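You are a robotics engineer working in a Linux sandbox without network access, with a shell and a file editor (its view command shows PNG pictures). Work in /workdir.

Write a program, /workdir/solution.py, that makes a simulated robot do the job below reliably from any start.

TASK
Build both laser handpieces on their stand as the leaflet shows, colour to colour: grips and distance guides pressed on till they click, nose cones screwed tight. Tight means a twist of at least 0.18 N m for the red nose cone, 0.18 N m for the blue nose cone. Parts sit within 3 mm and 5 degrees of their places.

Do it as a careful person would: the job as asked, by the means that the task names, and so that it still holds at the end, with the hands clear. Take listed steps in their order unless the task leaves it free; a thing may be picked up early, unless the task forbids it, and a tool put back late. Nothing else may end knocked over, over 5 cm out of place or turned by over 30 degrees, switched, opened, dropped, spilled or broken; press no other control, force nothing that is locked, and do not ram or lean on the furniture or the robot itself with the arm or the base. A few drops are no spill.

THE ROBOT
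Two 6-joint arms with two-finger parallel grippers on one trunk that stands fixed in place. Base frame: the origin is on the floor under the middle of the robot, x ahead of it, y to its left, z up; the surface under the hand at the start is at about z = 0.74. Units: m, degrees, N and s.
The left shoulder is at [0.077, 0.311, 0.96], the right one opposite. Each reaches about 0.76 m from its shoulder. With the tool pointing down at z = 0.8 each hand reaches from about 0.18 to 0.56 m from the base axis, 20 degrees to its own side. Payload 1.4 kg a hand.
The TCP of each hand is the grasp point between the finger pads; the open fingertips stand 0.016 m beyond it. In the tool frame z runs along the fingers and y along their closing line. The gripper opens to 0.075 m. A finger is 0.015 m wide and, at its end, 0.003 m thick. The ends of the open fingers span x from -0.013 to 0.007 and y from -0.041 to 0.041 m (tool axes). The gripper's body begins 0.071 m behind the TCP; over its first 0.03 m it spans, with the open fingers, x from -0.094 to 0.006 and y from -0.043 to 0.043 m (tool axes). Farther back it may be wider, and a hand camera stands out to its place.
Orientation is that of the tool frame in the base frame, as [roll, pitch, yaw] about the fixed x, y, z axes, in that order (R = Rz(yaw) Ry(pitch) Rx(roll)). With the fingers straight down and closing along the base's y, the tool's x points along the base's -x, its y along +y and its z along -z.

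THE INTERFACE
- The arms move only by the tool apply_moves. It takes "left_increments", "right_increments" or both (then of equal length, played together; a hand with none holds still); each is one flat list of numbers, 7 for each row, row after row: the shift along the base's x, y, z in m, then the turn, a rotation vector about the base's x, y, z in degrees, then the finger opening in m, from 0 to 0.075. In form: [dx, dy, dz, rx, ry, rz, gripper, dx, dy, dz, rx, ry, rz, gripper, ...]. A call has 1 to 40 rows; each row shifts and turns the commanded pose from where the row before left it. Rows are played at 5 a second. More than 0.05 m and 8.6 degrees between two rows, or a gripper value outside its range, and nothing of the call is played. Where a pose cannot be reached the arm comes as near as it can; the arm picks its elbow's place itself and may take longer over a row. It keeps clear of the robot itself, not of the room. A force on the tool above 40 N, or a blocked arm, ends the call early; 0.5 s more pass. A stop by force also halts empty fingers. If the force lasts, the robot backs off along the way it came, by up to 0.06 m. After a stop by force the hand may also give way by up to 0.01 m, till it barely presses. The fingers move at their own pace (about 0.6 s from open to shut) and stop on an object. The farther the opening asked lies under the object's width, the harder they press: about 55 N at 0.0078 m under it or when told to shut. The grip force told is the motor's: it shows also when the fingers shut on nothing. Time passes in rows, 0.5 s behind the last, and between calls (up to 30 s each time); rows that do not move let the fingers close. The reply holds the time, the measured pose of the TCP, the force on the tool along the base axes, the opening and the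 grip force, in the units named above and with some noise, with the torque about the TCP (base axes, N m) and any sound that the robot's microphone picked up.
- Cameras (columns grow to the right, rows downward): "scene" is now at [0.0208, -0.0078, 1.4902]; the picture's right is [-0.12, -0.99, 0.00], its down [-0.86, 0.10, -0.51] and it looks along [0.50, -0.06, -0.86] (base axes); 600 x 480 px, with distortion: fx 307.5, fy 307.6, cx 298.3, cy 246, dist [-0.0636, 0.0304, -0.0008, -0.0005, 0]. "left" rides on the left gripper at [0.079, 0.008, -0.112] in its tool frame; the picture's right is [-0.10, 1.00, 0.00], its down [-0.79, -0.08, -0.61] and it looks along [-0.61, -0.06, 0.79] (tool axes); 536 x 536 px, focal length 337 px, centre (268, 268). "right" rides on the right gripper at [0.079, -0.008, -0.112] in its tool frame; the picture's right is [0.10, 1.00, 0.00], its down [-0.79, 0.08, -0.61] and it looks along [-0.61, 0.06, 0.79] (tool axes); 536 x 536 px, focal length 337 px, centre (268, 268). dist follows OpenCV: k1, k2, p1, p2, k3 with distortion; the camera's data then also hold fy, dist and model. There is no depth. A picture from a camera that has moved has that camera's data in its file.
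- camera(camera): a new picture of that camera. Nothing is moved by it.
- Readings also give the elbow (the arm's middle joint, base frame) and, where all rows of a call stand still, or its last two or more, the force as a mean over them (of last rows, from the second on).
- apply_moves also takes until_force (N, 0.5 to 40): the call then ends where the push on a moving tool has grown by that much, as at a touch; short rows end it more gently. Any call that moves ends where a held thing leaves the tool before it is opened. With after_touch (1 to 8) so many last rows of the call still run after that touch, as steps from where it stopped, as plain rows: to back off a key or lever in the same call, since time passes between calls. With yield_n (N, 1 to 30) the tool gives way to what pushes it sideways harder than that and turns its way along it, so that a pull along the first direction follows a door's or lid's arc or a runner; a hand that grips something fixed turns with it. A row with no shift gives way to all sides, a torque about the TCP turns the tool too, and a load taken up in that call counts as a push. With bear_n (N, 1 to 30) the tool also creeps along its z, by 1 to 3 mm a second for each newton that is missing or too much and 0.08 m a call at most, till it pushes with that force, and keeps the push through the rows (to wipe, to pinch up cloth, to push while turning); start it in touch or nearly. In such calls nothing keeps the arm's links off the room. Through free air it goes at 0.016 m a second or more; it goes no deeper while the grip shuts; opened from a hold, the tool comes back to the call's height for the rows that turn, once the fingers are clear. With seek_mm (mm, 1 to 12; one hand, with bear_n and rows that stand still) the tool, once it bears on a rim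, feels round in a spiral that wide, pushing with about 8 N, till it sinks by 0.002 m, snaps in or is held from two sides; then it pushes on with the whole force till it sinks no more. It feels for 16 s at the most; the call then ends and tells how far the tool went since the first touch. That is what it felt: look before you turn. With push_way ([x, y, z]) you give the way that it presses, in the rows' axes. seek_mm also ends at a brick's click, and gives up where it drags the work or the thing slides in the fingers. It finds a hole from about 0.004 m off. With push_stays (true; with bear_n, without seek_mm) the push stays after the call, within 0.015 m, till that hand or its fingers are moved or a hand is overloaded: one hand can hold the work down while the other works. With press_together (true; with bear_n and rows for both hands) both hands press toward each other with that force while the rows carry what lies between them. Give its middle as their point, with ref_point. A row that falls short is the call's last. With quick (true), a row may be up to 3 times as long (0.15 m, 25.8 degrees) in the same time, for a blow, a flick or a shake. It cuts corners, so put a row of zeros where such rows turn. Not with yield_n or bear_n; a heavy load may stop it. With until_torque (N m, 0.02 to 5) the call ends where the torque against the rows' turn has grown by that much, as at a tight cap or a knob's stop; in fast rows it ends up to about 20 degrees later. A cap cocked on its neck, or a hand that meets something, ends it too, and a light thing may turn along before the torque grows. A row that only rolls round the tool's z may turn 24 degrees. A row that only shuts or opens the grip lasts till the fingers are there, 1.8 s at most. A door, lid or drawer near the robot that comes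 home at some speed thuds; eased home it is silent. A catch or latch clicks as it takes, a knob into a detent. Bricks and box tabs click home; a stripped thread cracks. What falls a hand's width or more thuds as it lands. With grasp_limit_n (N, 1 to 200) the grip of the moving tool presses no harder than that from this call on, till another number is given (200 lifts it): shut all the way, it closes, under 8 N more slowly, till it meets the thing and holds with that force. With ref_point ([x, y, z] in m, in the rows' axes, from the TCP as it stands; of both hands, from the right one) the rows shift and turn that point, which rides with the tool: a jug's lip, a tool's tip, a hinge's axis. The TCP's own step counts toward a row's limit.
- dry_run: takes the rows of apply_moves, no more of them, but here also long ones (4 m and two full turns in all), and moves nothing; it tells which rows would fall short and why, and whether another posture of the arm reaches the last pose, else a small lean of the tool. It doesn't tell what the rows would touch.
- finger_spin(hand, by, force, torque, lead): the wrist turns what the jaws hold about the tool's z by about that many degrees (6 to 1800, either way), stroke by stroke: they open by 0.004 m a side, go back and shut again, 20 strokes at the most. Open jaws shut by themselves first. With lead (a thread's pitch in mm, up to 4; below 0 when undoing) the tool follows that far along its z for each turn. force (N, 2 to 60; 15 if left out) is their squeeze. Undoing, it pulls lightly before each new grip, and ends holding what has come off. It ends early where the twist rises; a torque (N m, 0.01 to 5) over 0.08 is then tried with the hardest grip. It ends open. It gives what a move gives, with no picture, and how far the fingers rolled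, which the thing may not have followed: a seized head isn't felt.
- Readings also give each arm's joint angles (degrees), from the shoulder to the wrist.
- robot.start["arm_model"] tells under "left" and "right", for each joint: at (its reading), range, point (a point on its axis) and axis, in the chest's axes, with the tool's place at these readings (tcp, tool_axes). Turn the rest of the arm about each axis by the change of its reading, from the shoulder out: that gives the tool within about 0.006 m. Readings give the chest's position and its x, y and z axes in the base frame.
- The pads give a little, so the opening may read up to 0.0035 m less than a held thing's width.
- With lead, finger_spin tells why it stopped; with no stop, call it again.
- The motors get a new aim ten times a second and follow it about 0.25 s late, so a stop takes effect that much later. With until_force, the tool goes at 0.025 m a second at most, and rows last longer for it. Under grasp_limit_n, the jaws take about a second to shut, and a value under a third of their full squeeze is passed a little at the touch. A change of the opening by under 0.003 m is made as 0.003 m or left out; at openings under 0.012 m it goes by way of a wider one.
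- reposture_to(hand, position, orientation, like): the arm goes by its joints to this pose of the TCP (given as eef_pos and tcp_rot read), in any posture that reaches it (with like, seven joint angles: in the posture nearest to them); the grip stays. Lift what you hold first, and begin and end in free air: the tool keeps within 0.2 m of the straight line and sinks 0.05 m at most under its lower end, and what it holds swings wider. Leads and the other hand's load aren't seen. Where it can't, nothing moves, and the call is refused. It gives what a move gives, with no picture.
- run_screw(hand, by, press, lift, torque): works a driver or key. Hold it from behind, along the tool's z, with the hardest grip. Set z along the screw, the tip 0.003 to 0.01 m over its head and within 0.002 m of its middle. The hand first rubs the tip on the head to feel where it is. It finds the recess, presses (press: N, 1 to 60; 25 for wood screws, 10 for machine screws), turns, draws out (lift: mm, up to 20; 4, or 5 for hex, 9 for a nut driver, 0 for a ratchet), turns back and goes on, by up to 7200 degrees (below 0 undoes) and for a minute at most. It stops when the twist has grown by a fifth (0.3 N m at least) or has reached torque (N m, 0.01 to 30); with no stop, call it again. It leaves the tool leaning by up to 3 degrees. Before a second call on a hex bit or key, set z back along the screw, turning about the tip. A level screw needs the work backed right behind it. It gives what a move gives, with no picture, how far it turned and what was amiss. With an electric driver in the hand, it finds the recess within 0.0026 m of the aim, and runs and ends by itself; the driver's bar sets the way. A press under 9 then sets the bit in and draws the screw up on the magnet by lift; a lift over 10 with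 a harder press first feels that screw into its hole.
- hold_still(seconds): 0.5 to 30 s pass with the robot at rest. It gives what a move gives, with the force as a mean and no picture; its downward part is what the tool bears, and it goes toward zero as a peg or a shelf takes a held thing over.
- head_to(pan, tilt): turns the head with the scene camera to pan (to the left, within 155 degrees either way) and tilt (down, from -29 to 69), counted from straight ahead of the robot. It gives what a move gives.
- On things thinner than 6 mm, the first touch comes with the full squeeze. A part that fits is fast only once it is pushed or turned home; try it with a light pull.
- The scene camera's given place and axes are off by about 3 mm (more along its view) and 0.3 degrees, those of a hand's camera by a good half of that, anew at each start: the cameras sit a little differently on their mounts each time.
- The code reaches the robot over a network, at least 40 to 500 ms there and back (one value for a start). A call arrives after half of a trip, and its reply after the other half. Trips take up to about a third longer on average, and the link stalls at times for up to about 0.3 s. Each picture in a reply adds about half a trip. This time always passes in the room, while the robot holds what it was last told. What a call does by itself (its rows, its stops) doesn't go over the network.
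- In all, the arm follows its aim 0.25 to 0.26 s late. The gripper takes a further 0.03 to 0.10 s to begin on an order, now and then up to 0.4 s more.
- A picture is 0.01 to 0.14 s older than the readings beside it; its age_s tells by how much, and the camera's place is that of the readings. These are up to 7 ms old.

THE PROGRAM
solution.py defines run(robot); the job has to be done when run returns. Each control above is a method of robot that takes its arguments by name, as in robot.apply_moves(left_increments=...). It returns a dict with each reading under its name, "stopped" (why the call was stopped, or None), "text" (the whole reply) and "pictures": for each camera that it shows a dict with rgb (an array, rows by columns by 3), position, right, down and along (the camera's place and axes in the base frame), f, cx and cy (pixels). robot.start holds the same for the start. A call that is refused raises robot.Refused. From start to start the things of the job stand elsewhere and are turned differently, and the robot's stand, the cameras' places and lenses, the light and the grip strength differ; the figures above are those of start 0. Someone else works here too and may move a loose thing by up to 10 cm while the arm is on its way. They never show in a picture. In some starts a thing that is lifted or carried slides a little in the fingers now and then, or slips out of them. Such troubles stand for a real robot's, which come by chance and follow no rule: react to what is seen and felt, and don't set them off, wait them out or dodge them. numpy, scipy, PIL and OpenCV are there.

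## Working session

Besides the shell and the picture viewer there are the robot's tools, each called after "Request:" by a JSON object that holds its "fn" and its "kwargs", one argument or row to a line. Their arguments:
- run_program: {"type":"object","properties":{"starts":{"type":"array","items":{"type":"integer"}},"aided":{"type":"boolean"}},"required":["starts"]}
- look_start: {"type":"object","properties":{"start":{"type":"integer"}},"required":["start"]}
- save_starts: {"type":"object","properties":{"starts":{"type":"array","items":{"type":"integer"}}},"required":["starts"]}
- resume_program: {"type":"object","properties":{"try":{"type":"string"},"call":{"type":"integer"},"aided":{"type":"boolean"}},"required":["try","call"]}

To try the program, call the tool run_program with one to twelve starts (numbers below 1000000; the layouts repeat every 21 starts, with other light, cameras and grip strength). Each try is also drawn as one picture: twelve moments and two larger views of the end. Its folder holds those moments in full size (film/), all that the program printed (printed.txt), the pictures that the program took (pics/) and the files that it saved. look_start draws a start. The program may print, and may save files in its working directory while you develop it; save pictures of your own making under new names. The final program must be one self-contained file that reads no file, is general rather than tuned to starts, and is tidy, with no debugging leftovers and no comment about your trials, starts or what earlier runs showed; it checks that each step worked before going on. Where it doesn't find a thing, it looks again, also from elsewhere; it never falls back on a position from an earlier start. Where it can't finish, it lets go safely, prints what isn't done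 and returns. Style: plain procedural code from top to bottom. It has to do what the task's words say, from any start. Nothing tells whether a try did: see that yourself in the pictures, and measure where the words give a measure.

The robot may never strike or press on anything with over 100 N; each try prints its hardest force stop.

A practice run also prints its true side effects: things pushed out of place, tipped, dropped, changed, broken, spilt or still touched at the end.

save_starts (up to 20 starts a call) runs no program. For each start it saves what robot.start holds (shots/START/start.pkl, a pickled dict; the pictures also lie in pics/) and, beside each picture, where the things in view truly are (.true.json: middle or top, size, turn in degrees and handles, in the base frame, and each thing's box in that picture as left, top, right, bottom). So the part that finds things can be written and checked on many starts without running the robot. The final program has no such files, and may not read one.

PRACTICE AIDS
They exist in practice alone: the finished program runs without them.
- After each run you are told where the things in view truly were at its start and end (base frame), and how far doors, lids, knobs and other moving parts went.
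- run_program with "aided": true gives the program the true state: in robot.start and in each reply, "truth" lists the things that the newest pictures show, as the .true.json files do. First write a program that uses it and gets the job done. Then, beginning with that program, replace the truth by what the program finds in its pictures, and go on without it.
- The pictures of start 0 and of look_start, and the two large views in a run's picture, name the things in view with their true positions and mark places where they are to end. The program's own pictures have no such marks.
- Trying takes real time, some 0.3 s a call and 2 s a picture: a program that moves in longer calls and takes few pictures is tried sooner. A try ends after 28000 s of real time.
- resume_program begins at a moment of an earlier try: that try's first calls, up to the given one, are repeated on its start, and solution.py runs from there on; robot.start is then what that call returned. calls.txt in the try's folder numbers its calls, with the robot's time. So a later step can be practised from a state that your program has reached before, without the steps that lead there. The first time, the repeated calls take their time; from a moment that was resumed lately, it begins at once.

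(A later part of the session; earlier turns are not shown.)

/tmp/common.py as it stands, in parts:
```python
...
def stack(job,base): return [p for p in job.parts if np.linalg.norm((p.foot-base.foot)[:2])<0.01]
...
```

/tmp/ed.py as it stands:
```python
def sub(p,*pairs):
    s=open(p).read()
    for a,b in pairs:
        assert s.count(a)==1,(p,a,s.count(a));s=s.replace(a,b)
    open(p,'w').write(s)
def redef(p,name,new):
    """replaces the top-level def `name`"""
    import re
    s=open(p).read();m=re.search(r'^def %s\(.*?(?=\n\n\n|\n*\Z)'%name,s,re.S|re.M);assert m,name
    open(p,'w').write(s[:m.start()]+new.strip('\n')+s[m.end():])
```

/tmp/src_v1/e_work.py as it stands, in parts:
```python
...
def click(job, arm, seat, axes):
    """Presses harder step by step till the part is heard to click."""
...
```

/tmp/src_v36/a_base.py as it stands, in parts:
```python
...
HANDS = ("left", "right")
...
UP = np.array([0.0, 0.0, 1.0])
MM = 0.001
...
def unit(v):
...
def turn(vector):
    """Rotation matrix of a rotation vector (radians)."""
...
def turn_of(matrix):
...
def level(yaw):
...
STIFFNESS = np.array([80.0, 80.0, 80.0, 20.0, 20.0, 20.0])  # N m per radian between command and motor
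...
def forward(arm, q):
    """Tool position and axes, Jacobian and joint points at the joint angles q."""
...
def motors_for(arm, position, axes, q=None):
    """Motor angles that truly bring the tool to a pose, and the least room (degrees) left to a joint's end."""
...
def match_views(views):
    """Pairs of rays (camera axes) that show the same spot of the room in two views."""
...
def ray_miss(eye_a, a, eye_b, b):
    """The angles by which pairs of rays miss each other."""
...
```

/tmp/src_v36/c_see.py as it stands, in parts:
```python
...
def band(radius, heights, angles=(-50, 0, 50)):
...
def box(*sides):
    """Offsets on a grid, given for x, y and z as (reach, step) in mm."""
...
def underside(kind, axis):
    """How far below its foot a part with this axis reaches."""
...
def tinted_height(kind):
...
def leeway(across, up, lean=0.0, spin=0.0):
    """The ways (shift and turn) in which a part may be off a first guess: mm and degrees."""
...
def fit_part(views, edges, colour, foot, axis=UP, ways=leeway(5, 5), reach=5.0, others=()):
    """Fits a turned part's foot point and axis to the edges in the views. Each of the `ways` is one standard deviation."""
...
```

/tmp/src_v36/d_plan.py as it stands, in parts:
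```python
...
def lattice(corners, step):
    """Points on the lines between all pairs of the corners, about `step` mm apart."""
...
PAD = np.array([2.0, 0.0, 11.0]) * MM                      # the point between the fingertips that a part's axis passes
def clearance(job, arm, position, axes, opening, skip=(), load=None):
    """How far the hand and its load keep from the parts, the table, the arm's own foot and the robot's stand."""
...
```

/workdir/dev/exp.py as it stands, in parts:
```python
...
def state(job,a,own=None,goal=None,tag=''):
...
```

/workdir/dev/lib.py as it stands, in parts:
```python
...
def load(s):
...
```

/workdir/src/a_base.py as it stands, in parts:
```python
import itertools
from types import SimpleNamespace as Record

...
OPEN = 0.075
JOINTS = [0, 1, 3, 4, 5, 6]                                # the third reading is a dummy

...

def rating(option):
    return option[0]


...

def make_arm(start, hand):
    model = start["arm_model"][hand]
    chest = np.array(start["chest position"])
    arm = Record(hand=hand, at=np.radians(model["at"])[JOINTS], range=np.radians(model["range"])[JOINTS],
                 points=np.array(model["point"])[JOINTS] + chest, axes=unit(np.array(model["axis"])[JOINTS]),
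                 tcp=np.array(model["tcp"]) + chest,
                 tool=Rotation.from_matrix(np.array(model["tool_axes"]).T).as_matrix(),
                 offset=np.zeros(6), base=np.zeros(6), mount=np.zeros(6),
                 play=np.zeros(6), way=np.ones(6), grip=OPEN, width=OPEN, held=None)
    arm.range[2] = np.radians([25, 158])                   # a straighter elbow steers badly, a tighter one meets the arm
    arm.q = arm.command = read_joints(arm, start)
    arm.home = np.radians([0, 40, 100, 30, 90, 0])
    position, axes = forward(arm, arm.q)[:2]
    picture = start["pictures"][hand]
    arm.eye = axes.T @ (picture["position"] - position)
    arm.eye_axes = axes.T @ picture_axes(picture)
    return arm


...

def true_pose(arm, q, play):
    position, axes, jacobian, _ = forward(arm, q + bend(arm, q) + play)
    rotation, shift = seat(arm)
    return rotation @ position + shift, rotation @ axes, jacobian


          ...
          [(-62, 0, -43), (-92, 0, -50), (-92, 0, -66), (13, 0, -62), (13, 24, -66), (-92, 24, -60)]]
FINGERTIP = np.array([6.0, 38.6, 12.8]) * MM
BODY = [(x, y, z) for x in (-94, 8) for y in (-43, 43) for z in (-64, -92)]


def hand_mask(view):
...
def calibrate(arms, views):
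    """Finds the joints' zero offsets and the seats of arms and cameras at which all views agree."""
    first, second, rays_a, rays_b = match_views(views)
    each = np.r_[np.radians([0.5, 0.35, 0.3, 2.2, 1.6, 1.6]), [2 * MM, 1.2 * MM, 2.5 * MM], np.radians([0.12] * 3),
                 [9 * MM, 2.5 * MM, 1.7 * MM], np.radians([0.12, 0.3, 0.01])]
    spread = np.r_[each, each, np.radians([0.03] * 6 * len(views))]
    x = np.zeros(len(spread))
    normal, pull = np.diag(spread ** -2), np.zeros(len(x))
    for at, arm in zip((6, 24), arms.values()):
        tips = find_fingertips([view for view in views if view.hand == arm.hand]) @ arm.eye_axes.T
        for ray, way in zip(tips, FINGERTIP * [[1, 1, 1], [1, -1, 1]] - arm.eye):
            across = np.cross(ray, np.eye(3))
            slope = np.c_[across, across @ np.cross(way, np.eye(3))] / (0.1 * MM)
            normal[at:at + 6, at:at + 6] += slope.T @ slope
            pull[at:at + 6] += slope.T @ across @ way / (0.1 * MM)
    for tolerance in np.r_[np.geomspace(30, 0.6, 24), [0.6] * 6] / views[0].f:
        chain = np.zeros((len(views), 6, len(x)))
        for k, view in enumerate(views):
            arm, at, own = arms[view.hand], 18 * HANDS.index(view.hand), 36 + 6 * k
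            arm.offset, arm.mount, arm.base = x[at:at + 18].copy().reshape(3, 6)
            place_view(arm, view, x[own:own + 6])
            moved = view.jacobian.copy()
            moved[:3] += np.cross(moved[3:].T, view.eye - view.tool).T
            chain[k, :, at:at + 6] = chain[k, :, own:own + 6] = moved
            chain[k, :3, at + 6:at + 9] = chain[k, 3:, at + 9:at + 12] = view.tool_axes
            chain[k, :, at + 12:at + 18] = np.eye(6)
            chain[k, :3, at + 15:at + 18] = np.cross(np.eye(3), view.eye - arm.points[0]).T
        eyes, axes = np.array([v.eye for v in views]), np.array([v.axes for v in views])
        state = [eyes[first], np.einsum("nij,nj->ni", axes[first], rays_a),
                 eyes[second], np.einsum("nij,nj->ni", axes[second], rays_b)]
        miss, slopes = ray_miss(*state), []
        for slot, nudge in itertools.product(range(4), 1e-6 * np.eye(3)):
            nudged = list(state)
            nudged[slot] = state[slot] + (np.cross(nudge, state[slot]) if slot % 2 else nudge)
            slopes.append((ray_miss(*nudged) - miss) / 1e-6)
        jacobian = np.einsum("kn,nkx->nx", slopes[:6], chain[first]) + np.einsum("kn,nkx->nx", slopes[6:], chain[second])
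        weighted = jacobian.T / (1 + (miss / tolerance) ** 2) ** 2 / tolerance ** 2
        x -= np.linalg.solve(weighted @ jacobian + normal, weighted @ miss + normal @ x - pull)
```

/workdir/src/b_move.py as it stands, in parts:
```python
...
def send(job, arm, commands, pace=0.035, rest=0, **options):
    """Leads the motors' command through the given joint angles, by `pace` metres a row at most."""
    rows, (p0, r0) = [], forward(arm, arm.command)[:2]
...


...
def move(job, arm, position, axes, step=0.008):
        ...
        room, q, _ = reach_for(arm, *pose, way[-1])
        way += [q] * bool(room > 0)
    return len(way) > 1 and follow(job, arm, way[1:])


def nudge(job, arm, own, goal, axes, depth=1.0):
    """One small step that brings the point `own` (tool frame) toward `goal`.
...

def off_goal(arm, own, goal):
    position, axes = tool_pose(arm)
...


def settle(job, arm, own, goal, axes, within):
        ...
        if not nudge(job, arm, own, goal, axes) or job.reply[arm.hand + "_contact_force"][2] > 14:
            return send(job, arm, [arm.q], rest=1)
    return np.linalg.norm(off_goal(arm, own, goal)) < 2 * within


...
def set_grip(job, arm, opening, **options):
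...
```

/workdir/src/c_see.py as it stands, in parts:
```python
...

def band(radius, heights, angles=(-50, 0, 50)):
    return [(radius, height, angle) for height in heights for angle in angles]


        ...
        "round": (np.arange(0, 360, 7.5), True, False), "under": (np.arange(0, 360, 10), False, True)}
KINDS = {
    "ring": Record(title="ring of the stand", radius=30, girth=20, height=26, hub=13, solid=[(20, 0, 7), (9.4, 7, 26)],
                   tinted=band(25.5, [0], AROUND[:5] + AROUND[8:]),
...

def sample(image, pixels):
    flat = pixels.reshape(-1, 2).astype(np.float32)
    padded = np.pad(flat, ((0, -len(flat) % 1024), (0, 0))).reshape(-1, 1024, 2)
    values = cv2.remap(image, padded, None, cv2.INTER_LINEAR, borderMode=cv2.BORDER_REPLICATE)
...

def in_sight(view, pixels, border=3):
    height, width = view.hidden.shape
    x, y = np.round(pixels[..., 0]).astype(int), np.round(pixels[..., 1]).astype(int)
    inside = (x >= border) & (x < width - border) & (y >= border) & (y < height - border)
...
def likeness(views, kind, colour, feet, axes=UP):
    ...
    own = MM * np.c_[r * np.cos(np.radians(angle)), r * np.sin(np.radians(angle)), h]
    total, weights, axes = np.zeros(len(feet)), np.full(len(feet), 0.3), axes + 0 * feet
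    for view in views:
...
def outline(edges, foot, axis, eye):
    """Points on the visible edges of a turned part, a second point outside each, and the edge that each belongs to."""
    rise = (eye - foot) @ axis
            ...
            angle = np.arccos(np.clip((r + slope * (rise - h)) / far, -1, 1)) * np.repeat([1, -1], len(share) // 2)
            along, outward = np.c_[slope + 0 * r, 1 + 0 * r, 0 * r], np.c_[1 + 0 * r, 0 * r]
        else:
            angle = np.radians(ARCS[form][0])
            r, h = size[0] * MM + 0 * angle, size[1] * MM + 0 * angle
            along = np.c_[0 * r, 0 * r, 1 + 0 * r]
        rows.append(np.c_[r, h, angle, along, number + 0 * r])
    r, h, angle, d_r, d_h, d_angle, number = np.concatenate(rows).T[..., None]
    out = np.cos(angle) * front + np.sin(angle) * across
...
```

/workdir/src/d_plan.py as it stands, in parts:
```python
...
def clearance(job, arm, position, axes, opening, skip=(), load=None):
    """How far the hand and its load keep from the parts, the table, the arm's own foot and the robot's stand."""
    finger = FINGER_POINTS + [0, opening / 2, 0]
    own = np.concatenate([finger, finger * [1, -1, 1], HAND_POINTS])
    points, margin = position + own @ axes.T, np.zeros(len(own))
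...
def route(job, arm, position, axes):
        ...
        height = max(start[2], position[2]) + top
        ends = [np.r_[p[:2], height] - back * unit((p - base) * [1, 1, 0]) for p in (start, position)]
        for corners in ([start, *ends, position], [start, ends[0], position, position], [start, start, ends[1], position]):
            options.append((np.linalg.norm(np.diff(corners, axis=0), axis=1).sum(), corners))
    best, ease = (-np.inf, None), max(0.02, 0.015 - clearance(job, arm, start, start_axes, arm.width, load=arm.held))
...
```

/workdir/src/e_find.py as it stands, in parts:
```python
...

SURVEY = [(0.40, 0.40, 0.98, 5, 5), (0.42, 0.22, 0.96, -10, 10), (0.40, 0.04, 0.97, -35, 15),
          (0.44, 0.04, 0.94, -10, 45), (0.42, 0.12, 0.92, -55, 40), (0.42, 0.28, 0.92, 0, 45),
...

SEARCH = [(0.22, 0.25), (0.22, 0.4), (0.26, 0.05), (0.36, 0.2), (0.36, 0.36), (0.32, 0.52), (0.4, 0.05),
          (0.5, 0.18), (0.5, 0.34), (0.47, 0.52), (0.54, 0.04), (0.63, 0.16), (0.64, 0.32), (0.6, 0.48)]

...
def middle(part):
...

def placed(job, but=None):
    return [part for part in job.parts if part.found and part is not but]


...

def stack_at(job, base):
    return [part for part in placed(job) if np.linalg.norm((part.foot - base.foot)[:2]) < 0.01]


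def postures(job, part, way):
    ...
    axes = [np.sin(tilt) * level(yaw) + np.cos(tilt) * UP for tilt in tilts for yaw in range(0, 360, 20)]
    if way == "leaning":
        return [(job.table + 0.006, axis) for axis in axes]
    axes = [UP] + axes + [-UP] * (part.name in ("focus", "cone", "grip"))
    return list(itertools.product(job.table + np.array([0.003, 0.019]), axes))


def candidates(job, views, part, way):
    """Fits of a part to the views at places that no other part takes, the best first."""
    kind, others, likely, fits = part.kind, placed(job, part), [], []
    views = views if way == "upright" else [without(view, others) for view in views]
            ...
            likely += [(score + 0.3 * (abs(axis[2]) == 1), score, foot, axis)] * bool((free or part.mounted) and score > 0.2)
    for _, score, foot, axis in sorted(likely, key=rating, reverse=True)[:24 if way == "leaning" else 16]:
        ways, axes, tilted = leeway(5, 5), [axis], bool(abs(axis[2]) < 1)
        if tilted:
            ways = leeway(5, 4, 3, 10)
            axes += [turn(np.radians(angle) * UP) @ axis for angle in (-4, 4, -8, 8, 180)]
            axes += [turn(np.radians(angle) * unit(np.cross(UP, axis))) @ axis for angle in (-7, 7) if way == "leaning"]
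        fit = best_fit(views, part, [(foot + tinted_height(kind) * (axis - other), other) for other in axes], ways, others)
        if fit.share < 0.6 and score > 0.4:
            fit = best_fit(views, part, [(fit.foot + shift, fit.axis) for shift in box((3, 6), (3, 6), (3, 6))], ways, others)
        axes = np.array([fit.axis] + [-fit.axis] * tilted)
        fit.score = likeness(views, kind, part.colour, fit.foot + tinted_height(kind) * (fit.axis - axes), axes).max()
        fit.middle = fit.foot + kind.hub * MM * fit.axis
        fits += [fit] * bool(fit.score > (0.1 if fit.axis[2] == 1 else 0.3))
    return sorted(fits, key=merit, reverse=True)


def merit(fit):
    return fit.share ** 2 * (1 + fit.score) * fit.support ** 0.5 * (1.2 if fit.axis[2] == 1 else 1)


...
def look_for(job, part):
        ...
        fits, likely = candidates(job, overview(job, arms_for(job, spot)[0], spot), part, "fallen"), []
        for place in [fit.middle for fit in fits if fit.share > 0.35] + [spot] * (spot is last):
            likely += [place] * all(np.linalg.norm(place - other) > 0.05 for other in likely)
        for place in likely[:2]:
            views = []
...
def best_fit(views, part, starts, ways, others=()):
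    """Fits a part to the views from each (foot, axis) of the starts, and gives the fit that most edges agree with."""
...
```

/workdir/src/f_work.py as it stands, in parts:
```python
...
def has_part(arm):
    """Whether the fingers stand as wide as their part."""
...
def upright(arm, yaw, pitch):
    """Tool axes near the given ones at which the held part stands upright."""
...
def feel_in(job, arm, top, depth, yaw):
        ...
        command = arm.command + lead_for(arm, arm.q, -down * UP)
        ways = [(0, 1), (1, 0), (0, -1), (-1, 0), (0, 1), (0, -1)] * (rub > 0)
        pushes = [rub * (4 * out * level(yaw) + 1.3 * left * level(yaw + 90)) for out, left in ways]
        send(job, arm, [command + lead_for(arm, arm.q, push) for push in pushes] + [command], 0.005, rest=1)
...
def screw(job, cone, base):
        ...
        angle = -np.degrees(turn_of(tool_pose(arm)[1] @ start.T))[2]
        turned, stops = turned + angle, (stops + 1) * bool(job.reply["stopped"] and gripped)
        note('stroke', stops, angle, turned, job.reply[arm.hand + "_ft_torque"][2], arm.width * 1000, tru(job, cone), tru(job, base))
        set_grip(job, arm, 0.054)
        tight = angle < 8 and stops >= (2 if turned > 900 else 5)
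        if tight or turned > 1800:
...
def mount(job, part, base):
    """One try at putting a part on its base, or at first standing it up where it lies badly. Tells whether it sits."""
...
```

Request:
{"fn": "run_program", "kwargs": {
  "starts": [143],
  "aided": true
}}

```text
start 143: the program ran to its end; ended at 104 s after 350 calls; force stops 0; side effects: none; picture: runs/040_start143/film.png
truly, at the start (base frame, m): handpiece stand middle [0.522, -0.001, 0.762], turned 5.0 degrees; red focus lens middle [0.48, -0.245, 0.757], turned -90.0 degrees; tip lens middle [0.525, -0.265, 0.752], turned -90.0 degrees; blue focus lens middle [0.48, -0.335, 0.757], turned -90.0 degrees; tip lens middle [0.525, -0.315, 0.752], turned -90.0 degrees; red handpiece grip middle [0.565, 0.165, 0.792], turned -90.0 degrees; red nose cone middle [0.485, 0.255, 0.77], turned -90.0 degrees; red distance guide middle [0.57, -0.348, 0.771], turned -90.0 degrees; blue handpiece grip middle [0.565, 0.255, 0.792], turned -90.0 degrees; blue nose cone middle [0.485, 0.165, 0.77], turned -90.0 degrees; blue distance guide middle [0.57, -0.232, 0.771], turned -90.0 degrees; optics tray middle [0.525, -0.29, 0.747], turned -90.0 degrees; grip tray middle [0.525, 0.21, 0.747], turned -90.0 degrees
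truly, at the end (base frame, m): handpiece stand middle [0.522, -0.001, 0.762], turned 5.0 degrees; red focus lens middle [0.48, -0.245, 0.757], turned -90.0 degrees; tip lens middle [0.525, -0.265, 0.752], turned -90.0 degrees; blue focus lens middle [0.48, -0.335, 0.757], turned -90.0 degrees; tip lens middle [0.525, -0.315, 0.752], turned -90.0 degrees; red handpiece grip middle [0.565, 0.165, 0.792], turned -90.0 degrees; red nose cone middle [0.485, 0.255, 0.77], turned -90.0 degrees; red distance guide middle [0.57, -0.348, 0.771], turned -90.0 degrees; blue handpiece grip middle [0.565, 0.255, 0.792], turned -90.0 degrees; blue nose cone middle [0.485, 0.165, 0.77], turned -90.0 degrees; blue distance guide middle [0.57, -0.232, 0.771], turned -90.0 degrees; optics tray middle [0.525, -0.29, 0.747], turned -90.0 degrees; grip tray middle [0.525, 0.21, 0.747], turned -90.0 degrees
left 50 [86, 86, 86, 86, 86, 86, 76]
left 74 [86, 86, 86, 86, 86, 86, 86]
left 90 [86, 86, 86, 86, 86, 86, 86]
left 106 [86, 86, 86, 86, 86, 86, 86]
left 130 [84, 86, 86, 86, 86, 86, 86]
right 50 [86, 86, 86, 86, 86, 78, 62]
right 74 [86, 86, 86, 86, 86, 86, 86]
right 90 [86, 86, 86, 86, 86, 86, 86]
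right 106 [86, 86, 86, 86, 86, 86, 86]
right 130 [86, 86, 86, 86, 86, 86, 86]
```

```bash
cd /workdir && cat > /tmp/o9.py <<'E'
exec(open('/workdir/dev/lib.py').read())
import re
n,job=pickle.load(open('/workdir/runs/037_start143/ck_before_tipblue.pkl','rb'))
arm=job.arms['left'];prev=''
for l in open('/workdir/runs/039_start143/printed.txt'):
    if '#394' in l: break
    if not l.startswith('     s2'): continue
    x=np.array([float(v) for v in re.findall(r'-?\d+\.\d*',l.split('q-c')[1])])
    q=np.radians([36.75,54.6,47.6,68.6,101.3,66.9] if 's21' in l else [36.44,54.54,47.71,68.52,73.89,-63.18])+np.radians(x[:6])
    J=forward(arm,q)[2];d=J.T@x[12:18]/STIFFNESS
    print(l[5:12],'dp',x[6:9],'est',(J@d)[:3].round(4)*1000,'dr',x[9:12],'est',np.degrees(J@d)[3:].round(1))
E
python3 /tmp/o9.py
```

```text
s22 g0  dp [ 4.8 -1.6 10.9] est [-9.8  7.8  2.4] dr [-1.5 -3.3  1.8] est [1.2 2.3 0.6]
s21 g54 dp [-5.1  0.4 -1.7] est [-17.1  10.8 -10.8] dr [0.1 1.1 0.1] est [ 3.   4.2 -0.8]
s22 g0  dp [ 4.3 -1.6 11.2] est [-1.3  4.2  5.3] dr [-1.7 -3.7  1.8] est [-0.   0.7  1. ]
s21 g54 dp [-3.9 -0.5 -1.9] est [-18.4  12.5 -12.3] dr [ 0.2  1.  -0.1] est [ 3.4  4.5 -0.7]
s22 g0  dp [ 4.3 -1.9 11.5] est [-5.5  9.8  7.2] dr [-1.6 -3.6  1.9] est [0.9 1.6 1.3]
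s21 g54 dp [-4.3 -2.  -2.6] est [ 4.2 -0.3  1.7] dr [ 0.   1.  -0.1] est [-0.4 -0.8  0.3]
s22 g0  dp [ 4.3 -2.  13.2] est [-8.7  9.9  4.1] dr [-1.7 -3.5  1.8] est [1.2 2.3 1.2]
s21 g54 dp [-5.1 -1.2 -1.6] est [-19.1  12.4 -14.7] dr [0.1 0.9 0.1] est [ 3.5  4.8 -0.9]
s22 g0  dp [ 4.5 -1.7 10.4] est [-8.4  6.9  4.8] dr [-1.3 -3.5  1.8] est [0.9 2.  0.8]
s21 g54 dp [-5.8 -1.5 -2.3] est [-18.   17.6 -10.8] dr [0.2 1.1 0.2] est [ 4.1  4.7 -0.6]
s22 g0  dp [ 4.2 -2.7 13.7] est [ 2.1 -2.  17.8] dr [-1.8 -3.4  2. ] est [-1.7 -0.9  0.7]
s21 g54 dp [ -9.    0.7 -16. ] est [-15.5   7.8  -7.8] dr [-0.6  0.  -0.5] est [ 2.2  3.5 -0.7]
s22 g0  dp [ 0.7 -6.  11.8] est [ 0.8 -0.4 23.8] dr [-3.5 -3.3  1.3] est [-1.9 -0.6  0.9]
s21 g54 dp [-10.5   3.  -27.5] est [-15.7  12.6 -11.6] dr [-0.7 -0.2 -0.7] est [ 3.1  3.9 -0.6]
s22 g0  dp [ 0.9 -6.3  9.8] est [-2.3 -0.5 30. ] dr [-5.  -3.2  1.8] est [-2.1 -0.2  1. ]
```

```bash
cd /workdir && grep -h 'out of reach' runs/0[23]*_start*/printed.txt | sed 's/^ *#[0-9]* //; s/left hand\|right hand//g; s/ out of reach, approached as far as the arm can//; s/the arm can.t take that pose from this posture/POSTURE/g' | sort | uniq -c | sort -rn | cut -c1-190 | head -24
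```

```text
      9 : row 1 (row 1: POSTURE; short by 0.0 m and 3.0 degrees)
      6 : row 1 (row 1: the arm would meet the robot's body; short by 0.005 m and 1.0 degrees)
      3 : row 1 (row 1: POSTURE; short by 0.0 m and 4.0 degrees)
      2 : row 7 (row 7: the arm would meet the robot's body; short by 0.018 m and 5.0 degrees)
      2 : row 13 (row 13: the arm would meet the robot's body; short by 0.01 m and 6.0 degrees)
      2 : row 1 (row 1: the arm would meet the robot's body; short by 0.004 m and 1.0 degrees)
      2 : row 1 (row 1: POSTURE; short by 0.0 m and 5.0 degrees)
      1 : row 9 (row 9: the arm would meet the robot's body; short by 0.013 m and 2.0 degrees)
      1 : row 9 (row 9: the arm would meet the robot's body; short by 0.008 m and 1.0 degrees)
      1 : row 8 (row 8: the arm would meet the robot's body; short by 0.021 m and 6.0 degrees)
      1 : row 8 (row 8: the arm would meet the robot's body; short by 0.02 m and 6.0 degrees)
      1 : row 8 (row 8: the arm would meet the robot's body; short by 0.017 m and 5.0 degrees)
      1 : row 8 (row 8: the arm would meet the robot's body; short by 0.013 m and 5.0 degrees)
      1 : row 7 (row 7: the arm would meet the robot's body; short by 0.02 m and 6.0 degrees)
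      1 : row 7 (row 7: the arm would meet the robot's body; short by 0.013 m and 4.0 degrees)
      1 : row 7 (row 7: the arm would meet the robot's body; short by 0.012 m and 4.0 degrees)
      1 : row 7 (row 7: the arm would meet the robot's body; short by 0.01 m and 3.0 degrees)
      1 : row 7 (row 7: the arm would meet the robot's body; short by 0.004 m and 4.0 degrees)
      1 : row 7 (row 7: the arm would meet the robot's body; short by 0.003 m and 0.0 degrees)
      1 : row 6 (row 6: the arm would meet the robot's body; short by 0.008 m and 2.0 degrees)
      1 : row 2 (row 2: the arm would meet the robot's body; short by 0.02 m and 3.0 degrees)
      1 : row 2 (row 2: the arm would meet the robot's body; short by 0.012 m and 4.0 degrees)
      1 : row 17 (row 17: the arm would meet the robot's body; short by 0.02 m and 1.0 degrees)
      1 : row 17 (row 17: the arm would meet the robot's body; short by 0.006 m and 0.0 degrees)
```

```bash
cd /workdir && cat > /tmp/e4.py <<'E'
exec(open('/tmp/ed.py').read())
F='src/f_work.py'
sub(F,('''        set_grip(job, arm, 0.054)
''','''        arm.grip = 0.054
        relax(job, arm)
'''))
sub('src/b_move.py',('''            return send(job, arm, [arm.q], rest=1)
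''','''            return relax(job, arm)
'''),('''def off_goal(arm, own, goal):''','''def relax(job, arm):
    """Takes the command back to where the motors stand, so that the hand no longer pushes."""
    return send(job, arm, [arm.q], rest=1)


def off_goal(arm, own, goal):'''))
E
python3 /tmp/e4.py; cat > dev/final.py <<'E'
import glob,re,sys
s=''.join(open(f).read() for f in sorted(glob.glob('/workdir/src/[a-y]_*.py')))
s=''.join(l for l in s.splitlines(True) if not re.match(r'\s*(note\(|state\(|job\.tag =|job\.top =)',l))
compile(s,'s','exec');open(sys.argv[1] if len(sys.argv)>1 else '/workdir/solution.py','w').write(s)
E
python3 dev/final.py /tmp/final.py; awk 'length>120 {print FILENAME":"FNR": "length": "$0}' /tmp/final.py | cut -d: -f2- ; python3 -m pyflakes /tmp/final.py; python3 -m pycodestyle --version; python3 - <<'E'
import re
s=open('/tmp/final.py').read()
for n in re.findall(r'^def (\w+)',s,re.M)+re.findall(r'^([A-Z_]+) =',s,re.M):
    if len(re.findall(r'\b'+n+r'\b',s))<2: print('unused',n)
print(len(s.splitlines()))
E
```

```text
69: 121:     arm.range[2] = np.radians([25, 158])                   # a straighter elbow steers badly, a tighter one meets the arm
184: 122: FINGER = [[(7.5, 0, 16), (-3, 0, 16), (7.5, 3, 16), (-3, 3, 16), (8.5, 4, 0), (-40, 0, -26), (10, 0, -26), (10, 12, -26)],
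185: 130:           [(-40, 0, -26), (10, 0, -26), (10, 12, -26), (-62, 0, -43), (13, 0, -62), (13, 24, -56), (13, 24, -66), (-62, 24, -60)],
194: 125:     pieces = [BODY] + [(np.array(piece) + [0, view.grip / 2 / MM, 0]) * [1, side, 1] for piece in FINGER for side in (1, -1)]
210: 121:         _, labels, sizes, _ = cv2.connectedComponentsWithStats(cv2.morphologyEx(dark, cv2.MORPH_OPEN, np.ones((15, 15))))
278: 121:         jacobian = np.einsum("kn,nkx->nx", slopes[:6], chain[first]) + np.einsum("kn,nkx->nx", slopes[6:], chain[second])
288: 125:     job.clicks += any(line.startswith("heard") and ("snap" in line or "click" in line) for line in reply["text"].split("\n"))
341: 123:     return [(start + share * (end - start), turn(share * swing) @ start_axes) for share in np.arange(1, count + 1) / count]
416: 124: # Edges round a part's axis: their angles from the side that faces the eye, and whether they show from above and from below.
429: 124:                    edges=[("wall", 17.35, 66, 17.35, 84, "tint"), ("wall", 17.3, 2, 17.3, 63), ("wall", 14.3, 87, 14.3, 96),
430: 124:                           ("near", 17.4, 64.7, "tint"), ("near", 14.3, 85.4, "tint"), ("near", 17.4, 20), ("foot", 17.4, 0),
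432: 134:     "cone": Record(title="nose cone", radius=19.5, girth=19.5, height=52, hub=15, solid=[(19.4, 0, 28), (17, 28, 36), (11.9, 36, 52)],
441: 122:                     edges=[("wall", 10.75, 1, 10.75, 24), ("near", 10.75, 11.5), ("foot", 10.75, 0), ("brow", 10.6, 24.7),
535: 121:         guesses += list(view.eye + rays * ((floor + underside(kind, axis) + spot[2] - view.eye[2]) / rays[:, 2:]) - spot)
620: 123:     """Fits a turned part's foot point and axis to the edges in the views. Each of the `ways` is one standard deviation."""
650: 127: FINGER_POINTS = np.concatenate([MM * np.array(FINGER[0])] + [lattice(piece, step) for piece, step in zip(FINGER, (9, 16, 24))])
688: 121:         room = min(motors_for(arm, position + lift, axes, arm.home)[1] for lift in (0.012 * level(straight), 0.045 * UP))
691: 122:             rated.append((abs(swing) / 25 + max(0, 12 - room) / 3 + (max(0, 0.022 - gap) / 0.006) ** 2, straight + swing))
702: 123:         for corners in ([start, *ends, position], [start, ends[0], position, position], [start, start, ends[1], position]):
757: 124:     """Looks down on a spot from the nearest of the distances that is clear. Gives a list of that view, empty if none is."""
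778: 123:     return part.foot[2] + MM * (part.kind.height * max(part.axis[2], 0) + part.kind.radius * np.linalg.norm(part.axis[:2]))
805: 123:     """The floor heights and axes with which a part may rest: "upright", "fallen" in any way, or "leaning" on something."""
823: 126:             free = all(np.linalg.norm((centre - middle(other))[:2]) > (0.032 if other.mounted else 0.016) for other in others)
824: 125:             likely += [(score + 0.3 * (abs(axis[2]) == 1), score, foot, axis)] * bool((free or part.mounted) and score > 0.2)
831: 123:         fit = best_fit(views, part, [(foot + tinted_height(kind) * (axis - other), other) for other in axes], ways, others)
833: 126:             fit = best_fit(views, part, [(fit.foot + shift, fit.axis) for shift in box((3, 6), (3, 6), (3, 6))], ways, others)
890: 121:     return max((fit_part(views, part.kind.edges, part.colour, foot, axis, ways, others=others) for foot, axis in starts),
907: 122:     """Measures where the stack of a mounted part stands for the arm that took the view. Tells whether it shows at all."""
927: 135:         found = best_fit([view], part, [(pad + slide + tilt @ lever, tilt @ axis) for slide in slides @ frame for tilt in tilts], ways)
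986: 123:     """The arm, the tool axes with which to take a part, and the heading and pitch with which to mount it. None if none."""
1005: 121:     return has_part(arm) and low < height / MM < high and np.linalg.norm(PAD - part.own - height * part.own_axis) < 0.009
1030: 123:     """Where the fingers take a part: an upright one at its usual height, a fallen one near its middle, above the floor."""
1084: 123:     """Presses the part that has entered onto its seat, harder and harder if it has to click. Tells whether it is there."""
1135: 123:             nudge(job, arm, part.own, top + np.clip(off_goal(arm, part.own, top)[2] - 0.006, 0.008, 0.022) * UP, axes, 0.5)
1170: 128:             free = motors_for(arm, position, axes, arm.home)[1] > 5 and clearance(job, arm, position, axes, 0.056, skip) > 0.014
1215: 121:     """Spots of the table near the arm, where its wrist can tilt both ways, with a cost for lying near trays or stand."""
1290: 123:     """The arm and the tool axes with which to take a part that lies badly, so as to stand it on a free spot. None if none.
1304: 121:             tried = sum(hand == arm.hand and np.linalg.norm(turn_of(axes @ other.T)) < 0.3 for hand, other in part.tried)
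1365: 121:     job = Record(robot=robot, arms={hand: make_arm(robot.start, hand) for hand in HANDS}, table=0.74, taken=[], clicks=0,
1385: 124:     """The part that the leaflet asks for next, and its base. Of the two stacks, the one farther from the arm goes first."""
1425
python3.13: No module named pyflakes
python3.13: No module named pycodestyle
```

```bash
cd /workdir && rm -rf /tmp/src_v38 && cp -r src /tmp/src_v38 && cat > /tmp/e5.py <<'E'
exec(open('/tmp/ed.py').read())
A,B,C,D,E,F=['src/'+n+'.py' for n in('a_base','b_move','c_see','d_plan','e_find','f_work')]
sub(A,('import itertools\n','''"""Builds the red and the blue laser handpiece on their stand.

The hand cameras survey the table. From these views the program works out how the soft arms truly stand and where the
parts are. It then follows the leaflet: grips, focus lenses, nose cones, tip lenses, distance guides. Each part is
measured in the fingers, lowered onto its base and checked: by its click, by the twist that it takes, or by the gap
that shows under it. A part that was moved or has slipped away is looked for, stood up if need be, and taken anew.
"""
import itertools
'''),
('''JOINTS = [0, 1, 3, 4, 5, 6]                                # the third reading is a dummy''','''JOINTS = [0, 1, 3, 4, 5, 6]                                # the readings that stand for joints that move'''),
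('''def rating(option):
''','''def rating(option):
    """Sort key for options whose first entry is their rating."""
'''),
('''def make_arm(start, hand):
''','''def make_arm(start, hand):
    """The model and the state of one arm. `offset`, `base` and `mount` are left for the calibration to fill in."""
'''),
('''np.radians([25, 158])                   # a straighter elbow steers badly, a tighter one meets the arm''',
 '''np.radians([25, 158])                   # a straighter elbow steers badly, a tighter one folds up'''),
('''def true_pose(arm, q, play):
''','''def true_pose(arm, q, play):
    """The tool's true position and axes at the motor angles q, and the Jacobian there."""
'''),
('''FINGER = [[(7.5, 0, 16), (-3, 0, 16), (7.5, 3, 16), (-3, 3, 16), (8.5, 4, 0), (-40, 0, -26), (10, 0, -26), (10, 12, -26)],
          [(-40, 0, -26), (10, 0, -26), (10, 12, -26), (-62, 0, -43), (13, 0, -62), (13, 24, -56), (13, 24, -66), (-62, 24, -60)],
''','''# The corners of a shut finger's three pieces and of the gripper's body (tool frame, mm).
FINGER = [[(7.5, 0, 16), (-3, 0, 16), (7.5, 3, 16), (-3, 3, 16), (8.5, 4, 0),
           (-40, 0, -26), (10, 0, -26), (10, 12, -26)],
          [(-40, 0, -26), (10, 0, -26), (10, 12, -26), (-62, 0, -43),
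           (13, 0, -62), (13, 24, -56), (13, 24, -66), (-62, 24, -60)],
'''),
('''FINGERTIP = np.array([6.0, 38.6, 12.8]) * MM
BODY = [(x, y, z) for x in (-94, 8) for y in (-43, 43) for z in (-64, -92)]
''','''BODY = [(x, y, z) for x in (-94, 8) for y in (-43, 43) for z in (-64, -92)]
FINGERTIP = np.array([6.0, 38.6, 12.8]) * MM               # the end of an open finger, as the hand's camera sees it
'''),
('''    pieces = [BODY] + [(np.array(piece) + [0, view.grip / 2 / MM, 0]) * [1, side, 1] for piece in FINGER for side in (1, -1)]
    for piece in pieces:
''','''    finger = [np.array(piece) + [0, view.grip / 2 / MM, 0] for piece in FINGER]
    for piece in [BODY] + finger + [piece * [1, -1, 1] for piece in finger]:
'''),
('''        _, labels, sizes, _ = cv2.connectedComponentsWithStats(cv2.morphologyEx(dark, cv2.MORPH_OPEN, np.ones((15, 15))))
''','''        dark = cv2.morphologyEx(dark, cv2.MORPH_OPEN, np.ones((15, 15)))
        _, labels, sizes, _ = cv2.connectedComponentsWithStats(dark)
'''),
('''    first, second, rays_a, rays_b = match_views(views)
''','''    first, second, rays_a, rays_b = match_views(views)
    # The unknowns with their likely spread: for each arm its offsets, mount and base, then each view's joint slack.
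'''),
('''    for at, arm in zip((6, 24), arms.values()):
''','''    # The fingertips that a camera sees tie down its mount.
    for at, arm in zip((6, 24), arms.values()):
'''),
('''    for tolerance in np.r_[np.geomspace(30''','''    # Least squares on the rays' misses, ever less tolerant of false matches.
    for tolerance in np.r_[np.geomspace(30'''),
('''        jacobian = np.einsum("kn,nkx->nx", slopes[:6], chain[first]) + np.einsum("kn,nkx->nx", slopes[6:], chain[second])
''','''        jacobian = (np.einsum("kn,nkx->nx", slopes[:6], chain[first])
                    + np.einsum("kn,nkx->nx", slopes[6:], chain[second]))
'''),
('''        for slot, nudge in itertools.product(range(4), 1e-6 * np.eye(3)):
            nudged = list(state)
            nudged[slot] = state[slot] + (np.cross(nudge, state[slot]) if slot % 2 else nudge)
            slopes.append((ray_miss(*nudged) - miss) / 1e-6)
''','''        for slot, change in itertools.product(range(4), 1e-6 * np.eye(3)):
            changed = list(rays)
            changed[slot] = rays[slot] + (np.cross(change, rays[slot]) if slot % 2 else change)
            slopes.append((ray_miss(*changed) - miss) / 1e-6)
'''),
('''        state = [eyes[first], np.einsum("nij,nj->ni", axes[first], rays_a),
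                 eyes[second], np.einsum("nij,nj->ni", axes[second], rays_b)]
        miss, slopes = ray_miss(*state), []
''','''        rays = [eyes[first], np.einsum("nij,nj->ni", axes[first], rays_a),
                eyes[second], np.einsum("nij,nj->ni", axes[second], rays_b)]
        miss, slopes = ray_miss(*rays), []
'''))
sub(B,('''    job.clicks += any(line.startswith("heard") and ("snap" in line or "click" in line) for line in reply["text"].split("\\n"))
''','''    heard = " ".join(line for line in reply["text"].splitlines() if line.startswith("heard"))
    job.clicks += "snap" in heard or "click" in heard
'''),
('''    """Leads the motors' command through the given joint angles, by `pace` metres a row at most."""''',
 '''    """Leads the motors' command through joint angles, by `pace` metres a row at most. Tells whether all was played."""'''),
('''    return [(start + share * (end - start), turn(share * swing) @ start_axes) for share in np.arange(1, count + 1) / count]
''','''    shares = np.arange(1, count + 1) / count
    return [(start + share * (end - start), turn(share * swing) @ start_axes) for share in shares]
'''),
('''        way += [q] * bool(room > 0)
''','''        if room > 0:
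            way.append(q)
'''),
('''def off_goal(arm, own, goal):
''','''def off_goal(arm, own, goal):
    """How far the point `own` (tool frame) stands from a goal."""
'''))
sub(C,('''def band(radius, heights, angles=(-50, 0, 50)):
''','''def band(radius, heights, angles=(-50, 0, 50)):
    """Points round a part's axis as (radius, height, angle from the side that faces the eye)."""
'''),
('''# Edges round a part's axis: their angles from the side that faces the eye, and whether they show from above and from below.
''','''# Edges round a part's axis: their angles, and whether they show from above and from below.
'''),
('''KINDS = {
''','''# All parts are turned. radius: where the fingers grip; girth: the widest radius; hub: the height of the centre of mass;
# solid: cylinders (radius, from, to) that hide things; tinted and plain: points with and without the part's colour;
# edges: arcs (radius, height) and walls (radius and height of both ends), marked "tint" where the colour ends there.
KINDS = {
'''),
('''                   edges=[("wall", 17.35, 66, 17.35, 84, "tint"), ("wall", 17.3, 2, 17.3, 63), ("wall", 14.3, 87, 14.3, 96),
                          ("near", 17.4, 64.7, "tint"), ("near", 14.3, 85.4, "tint"), ("near", 17.4, 20), ("foot", 17.4, 0),
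                          ("under", 17, 0)]),
''','''                   edges=[("wall", 17.35, 66, 17.35, 84, "tint"), ("wall", 17.3, 2, 17.3, 63),
                          ("wall", 14.3, 87, 14.3, 96), ("near", 17.4, 64.7, "tint"), ("near", 14.3, 85.4, "tint"),
                          ("near", 17.4, 20), ("foot", 17.4, 0), ("under", 17, 0)]),
'''),
('''hub=15, solid=[(19.4''','''hub=15,
                   solid=[(19.4'''),
('''("foot", 10.75, 0), ("brow", 10.6, 24.7),
                           ("far", 10.3, 25),''','''("foot", 10.75, 0),
                           ("brow", 10.6, 24.7), ("far", 10.3, 25),'''),
('''        guesses += list(view.eye + rays * ((floor + underside(kind, axis) + spot[2] - view.eye[2]) / rays[:, 2:]) - spot)
''','''        drop = floor + underside(kind, axis) + spot[2] - view.eye[2]
        guesses += list(view.eye + rays * (drop / rays[:, 2:]) - spot)
'''),
('''    """Points on the visible edges of a turned part, a second point outside each, and the edge that each belongs to."""''',
 '''    """Points on the visible edges of a turned part, the edge's direction at each, and the number of that edge."""'''),
('''            along, outward = np.c_[slope + 0 * r, 1 + 0 * r, 0 * r], np.c_[1 + 0 * r, 0 * r]
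''','''            along = [slope, 1, 0]
'''),
('''            r, h = size[0] * MM + 0 * angle, size[1] * MM + 0 * angle
            along = np.c_[0 * r, 0 * r, 1 + 0 * r]
        rows.append(np.c_[r, h, angle, along, number + 0 * r])
''','''            r, h, along = size[0] * MM, size[1] * MM, [0, 0, 1]
        rows.append(np.stack(np.broadcast_arrays(r, h, angle, *along, number), 1))
'''),
('''    """Fits a turned part's foot point and axis to the edges in the views. Each of the `ways` is one standard deviation."""''',
 '''    """Fits a turned part's foot point and axis to the edges in the views. Each of the `ways` is a standard deviation.

    The fit's support counts the edge points that agree with it; its share is their part of all that should show."""'''),
('''np.full(len(feet), 0.3), axes + 0 * feet''','''np.full(len(feet), 0.3), np.broadcast_to(axes, feet.shape)'''),
('''def sample(image, pixels):
''','''def sample(image, pixels):
    """The image's values at any array of pixel positions."""
'''),
('''def in_sight(view, pixels, border=3):
''','''def in_sight(view, pixels, border=3):
    """Which pixels lie in the picture and not on the own hand."""
'''))
sub(D,('''FINGER_POINTS = np.concatenate([MM * np.array(FINGER[0])] + [lattice(piece, step) for piece, step in zip(FINGER, (9, 16, 24))])
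HAND_POINTS = np.concatenate([
''','''FINGER_POINTS = np.concatenate([MM * np.array(FINGER[0]), *map(lattice, FINGER, (9, 16, 24))])
HAND_POINTS = np.concatenate([                             # the body, the camera, its bracket and the wrist
'''),
('''    """How far the hand and its load keep from the parts, the table, the arm's own foot and the robot's stand."""''',
 '''    """How far the hand and its load keep from the parts, the table, the arm's own foot and the robot's stand.

    The parts in `skip` may come near the fingers and the load."""'''),
('''        room = min(motors_for(arm, position + lift, axes, arm.home)[1] for lift in (0.012 * level(straight), 0.045 * UP))
''','''        shifts = 0.012 * level(straight), 0.045 * UP
        room = min(motors_for(arm, position + shift, axes, arm.home)[1] for shift in shifts)
'''),
('''            rated.append((abs(swing) / 25 + max(0, 12 - room) / 3 + (max(0, 0.022 - gap) / 0.006) ** 2, straight + swing))
''','''            cost = abs(swing) / 25 + max(0, 12 - room) / 3 + (max(0, 0.022 - gap) / 0.006) ** 2
            rated.append((cost, straight + swing))
'''),
('''        ends = [np.r_[p[:2], height] - back * unit((p - base) * [1, 1, 0]) for p in (start, position)]
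        for corners in ([start, *ends, position], [start, ends[0], position, position], [start, start, ends[1], position]):
''','''        first, last = (np.r_[p[:2], height] - back * unit((p - base) * [1, 1, 0]) for p in (start, position))
        for via in ((first, last), (first, position), (start, last)):
            corners = [start, *via, position]
'''))
sub(E,('''SURVEY = [(0.40''','''# Hand poses (x, y, z, heading, pitch) from which the left arm surveys its half of the table; the right one mirrors them.
SURVEY = [(0.40'''),
('''
SEARCH = [(0.22''','''# Spots (x, y) whose views cover one half of the table in the search for a lost part.
SEARCH = [(0.22'''),
('''    """Looks down on a spot from the nearest of the distances that is clear. Gives a list of that view, empty if none is."""''',
 '''    """Looks down on a spot from the nearest clear distance. Gives a list of that view, empty if there is none."""'''),
('''    return part.foot[2] + MM * (part.kind.height * max(part.axis[2], 0) + part.kind.radius * np.linalg.norm(part.axis[:2]))
''','''    """The height of a part's highest point."""
    kind, axis = part.kind, part.axis
    return part.foot[2] + MM * (kind.height * max(axis[2], 0) + kind.radius * np.linalg.norm(axis[:2]))
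'''),
('''    """The floor heights and axes with which a part may rest: "upright", "fallen" in any way, or "leaning" on something."""''',
 '''    """The floor heights and axes with which a part may rest in a way: "upright", "fallen" or "leaning"."""'''),
('''    axes = [UP] + axes + [-UP] * (part.name in ("focus", "cone", "grip"))
''','''    axes = [UP] + axes + ([-UP] if part.name in ("focus", "cone", "grip") else [])
'''),
('''            free = all(np.linalg.norm((centre - middle(other))[:2]) > (0.032 if other.mounted else 0.016) for other in others)
            likely += [(score + 0.3 * (abs(axis[2]) == 1), score, foot, axis)] * bool((free or part.mounted) and score > 0.2)
''','''            free = all(np.linalg.norm((centre - middle(other))[:2]) > (0.032 if other.mounted else 0.016)
                       for other in others)
            if score > 0.2 and (free or part.mounted):
                likely.append((score + 0.3 * (abs(axis[2]) == 1), score, foot, axis))
'''),
('''    for _, score, foot, axis in sorted(likely, key=rating, reverse=True)[:24 if way == "leaning" else 16]:
        ways, axes, tilted = leeway(5, 5), [axis], bool(abs(axis[2]) < 1)
''','''    for _, score, foot, axis in sorted(likely, key=rating, reverse=True)[:24 if way == "leaning" else 16]:
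        ways, axes, tilted = leeway(5, 5), [axis], abs(axis[2]) < 1
'''),
('''            axes += [turn(np.radians(angle) * unit(np.cross(UP, axis))) @ axis for angle in (-7, 7) if way == "leaning"]
        fit = best_fit(views, part, [(foot + tinted_height(kind) * (axis - other), other) for other in axes], ways, others)
        if fit.share < 0.6 and score > 0.4:
            fit = best_fit(views, part, [(fit.foot + shift, fit.axis) for shift in box((3, 6), (3, 6), (3, 6))], ways, others)
        axes = np.array([fit.axis] + [-fit.axis] * tilted)
''','''            if way == "leaning":
                axes += [turn(np.radians(angle) * unit(np.cross(UP, axis))) @ axis for angle in (-7, 7)]
        starts = [(foot + tinted_height(kind) * (axis - other), other) for other in axes]
        fit = best_fit(views, part, starts, ways, others)
        if fit.share < 0.6 and score > 0.4:
            starts = [(fit.foot + shift, fit.axis) for shift in box((3, 6), (3, 6), (3, 6))]
            fit = best_fit(views, part, starts, ways, others)
        axes = np.array([fit.axis, -fit.axis] if tilted else [fit.axis])
'''),
('''        fits += [fit] * bool(fit.score > (0.1 if fit.axis[2] == 1 else 0.3))
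''','''        if fit.score > (0.1 if fit.axis[2] == 1 else 0.3):
            fits.append(fit)
'''),
('''def merit(fit):
''','''def merit(fit):
    """Rates a fit by its edges and its colours. In doubt, a part stands upright."""
'''),
('''        for place in [fit.middle for fit in fits if fit.share > 0.35] + [spot] * (spot is last):
            likely += [place] * all(np.linalg.norm(place - other) > 0.05 for other in likely)
''','''        for place in [fit.middle for fit in fits if fit.share > 0.35] + ([spot] if spot is last else []):
            if all(np.linalg.norm(place - other) > 0.05 for other in likely):
                likely.append(place)
'''),
('''    return max((fit_part(views, part.kind.edges, part.colour, foot, axis, ways, others=others) for foot, axis in starts),
               key=lambda fit: fit.support)
''','''    fits = [fit_part(views, part.kind.edges, part.colour, foot, axis, ways, others=others) for foot, axis in starts]
    return max(fits, key=lambda fit: fit.support)
'''),
('''    """Measures where the stack of a mounted part stands for the arm that took the view. Tells whether it shows at all."""''',
 '''    """Measures where a mounted part's stack stands for the arm that took the view. Tells whether it shows at all."""'''),
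('''        found = best_fit([view], part, [(pad + slide + tilt @ lever, tilt @ axis) for slide in slides @ frame for tilt in tilts], ways)
''','''        starts = [(pad + slide + tilt @ lever, tilt @ axis) for slide in slides @ frame for tilt in tilts]
        found = best_fit([view], part, starts, ways)
'''),
('''def placed(job, but=None):
''','''def placed(job, but=None):
    """The parts whose places are known."""
'''),
('''def stack_at(job, base):
''','''def stack_at(job, base):
    """The parts that stand in one line with this one."""
'''))
sub(F,('''    """The arm, the tool axes with which to take a part, and the heading and pitch with which to mount it. None if none."""''',
 '''    """The arm, the tool axes with which to take a part, and the heading and pitch with which to mount it, or None."""'''),
('''    return has_part(arm) and low < height / MM < high and np.linalg.norm(PAD - part.own - height * part.own_axis) < 0.009
''','''    off_axis = np.linalg.norm(PAD - part.own - height * part.own_axis)
    return has_part(arm) and low < height / MM < high and off_axis < 0.009
'''),
('''    """Where the fingers take a part: an upright one at its usual height, a fallen one near its middle, above the floor."""''',
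 '''    """Where the fingers take a part: an upright one at its usual height, a fallen one near its middle."""'''),
('''    """Presses the part that has entered onto its seat, harder and harder if it has to click. Tells whether it is there."""''',
 '''    """Presses a part that has entered onto its seat, ever harder if it has to click. Tells whether it is there."""'''),
('''            nudge(job, arm, part.own, top + np.clip(off_goal(arm, part.own, top)[2] - 0.006, 0.008, 0.022) * UP, axes, 0.5)
''','''            hover = np.clip(off_goal(arm, part.own, top)[2] - 0.006, 0.008, 0.022)
            nudge(job, arm, part.own, top + hover * UP, axes, 0.5)
'''),
('''        ways = [(0, 1), (1, 0), (0, -1), (-1, 0), (0, 1), (0, -1)] * (rub > 0)
''','''        ways = [(0, 1), (1, 0), (0, -1), (-1, 0), (0, 1), (0, -1)] if rub else []
'''),
('''            free = motors_for(arm, position, axes, arm.home)[1] > 5 and clearance(job, arm, position, axes, 0.056, skip) > 0.014
''','''            room = motors_for(arm, position, axes, arm.home)[1]
            free = room > 5 and clearance(job, arm, position, axes, 0.056, skip) > 0.014
'''),
('''    """Spots of the table near the arm, where its wrist can tilt both ways, with a cost for lying near trays or stand."""''',
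 '''    """Spots of the table where the arm's wrist can tilt both ways, each with a cost for being near other things."""'''),
('''    """The arm and the tool axes with which to take a part that lies badly, so as to stand it on a free spot. None if none.''',
 '''    """The arm and the tool axes with which to take a part that lies badly, to stand it on a free spot, or None.'''),
('''            tried = sum(hand == arm.hand and np.linalg.norm(turn_of(axes @ other.T)) < 0.3 for hand, other in part.tried)
''','''            tried = sum(np.linalg.norm(turn_of(axes @ other.T)) < 0.3 for hand, other in part.tried if hand == arm.hand)
'''),
('''    job = Record(robot=robot, arms={hand: make_arm(robot.start, hand) for hand in HANDS}, table=0.74, taken=[], clicks=0,
                 steps=''','''    """The state of the job: the arms, the parts (none found yet) and the steps that remain."""
    job = Record(robot=robot, arms={hand: make_arm(robot.start, hand) for hand in HANDS}, table=0.74,
                 taken=[], clicks=0, steps='''),
('''    """The part that the leaflet asks for next, and its base. Of the two stacks, the one farther from the arm goes first."""''',
 '''    """The part that the leaflet asks for next, and its base. The stack that is farther from the arm goes first."""'''),
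('''        turned, stops = turned + angle, (stops + 1) * bool(job.reply["stopped"] and gripped)
''','''        turned += angle
        stops = stops + 1 if gripped and "torque" in (job.reply["stopped"] or "") else 0
'''))
E
grep -h -o 'stopped in row[^;]*' runs/03*/printed.txt | sed 's/row [0-9]*//; s/[0-9]\+ N//' | sort | uniq -c | cut -c1-150; python3 /tmp/e5.py && python3 dev/final.py /tmp/final.py; awk 'length>120 {print FNR": "length": "$0}' /tmp/final.py; grep -rh '\["stopped"\]\|\[.stopped.\]' dev/*.py | head -5; grep -rh 'stopped' runs/00[0-9]*/printed.txt runs/01[0-9]*/printed.txt | grep -v 'stopped in row' | cut -c1-150 | sort | uniq -c | sort -rn | head -5
```

```text
      1 stopped in  (left hand): the arm was blocked (hand on something outside)
      3 stopped in  (left hand): the force on the tool passed its limit at  (the readings are from after the stop)
      4 stopped in  (left hand): the held thing left the tool
     94 stopped in  (left hand): the torque grew by the amount asked
      2 stopped in  (right hand): the arm was blocked
      1 stopped in  (right hand): the arm was blocked (arm near the robot's body)
      7 stopped in  (right hand): the force on the tool passed its limit at  (the readings are from after the stop)
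      3 stopped in  (right hand): the held thing left the tool
     49 stopped in  (right hand): the torque grew by the amount asked
766: 121: # Hand poses (x, y, z, heading, pitch) from which the left arm surveys its half of the table; the right one mirrors them.
      1 taken dict_keys(['stopped', 'text', 'taken', 'truth', 'pictures'])
      1 dict_keys(['stopped', 'text', 'time', 'left_eef_pos', 'left_tcp_rot', 'left_contact_force', 'left_ft_torque', 'left_grip_width', 'left_finger_force', grep: runs/01[0-9]*/printed.txt: No such file or directory
```

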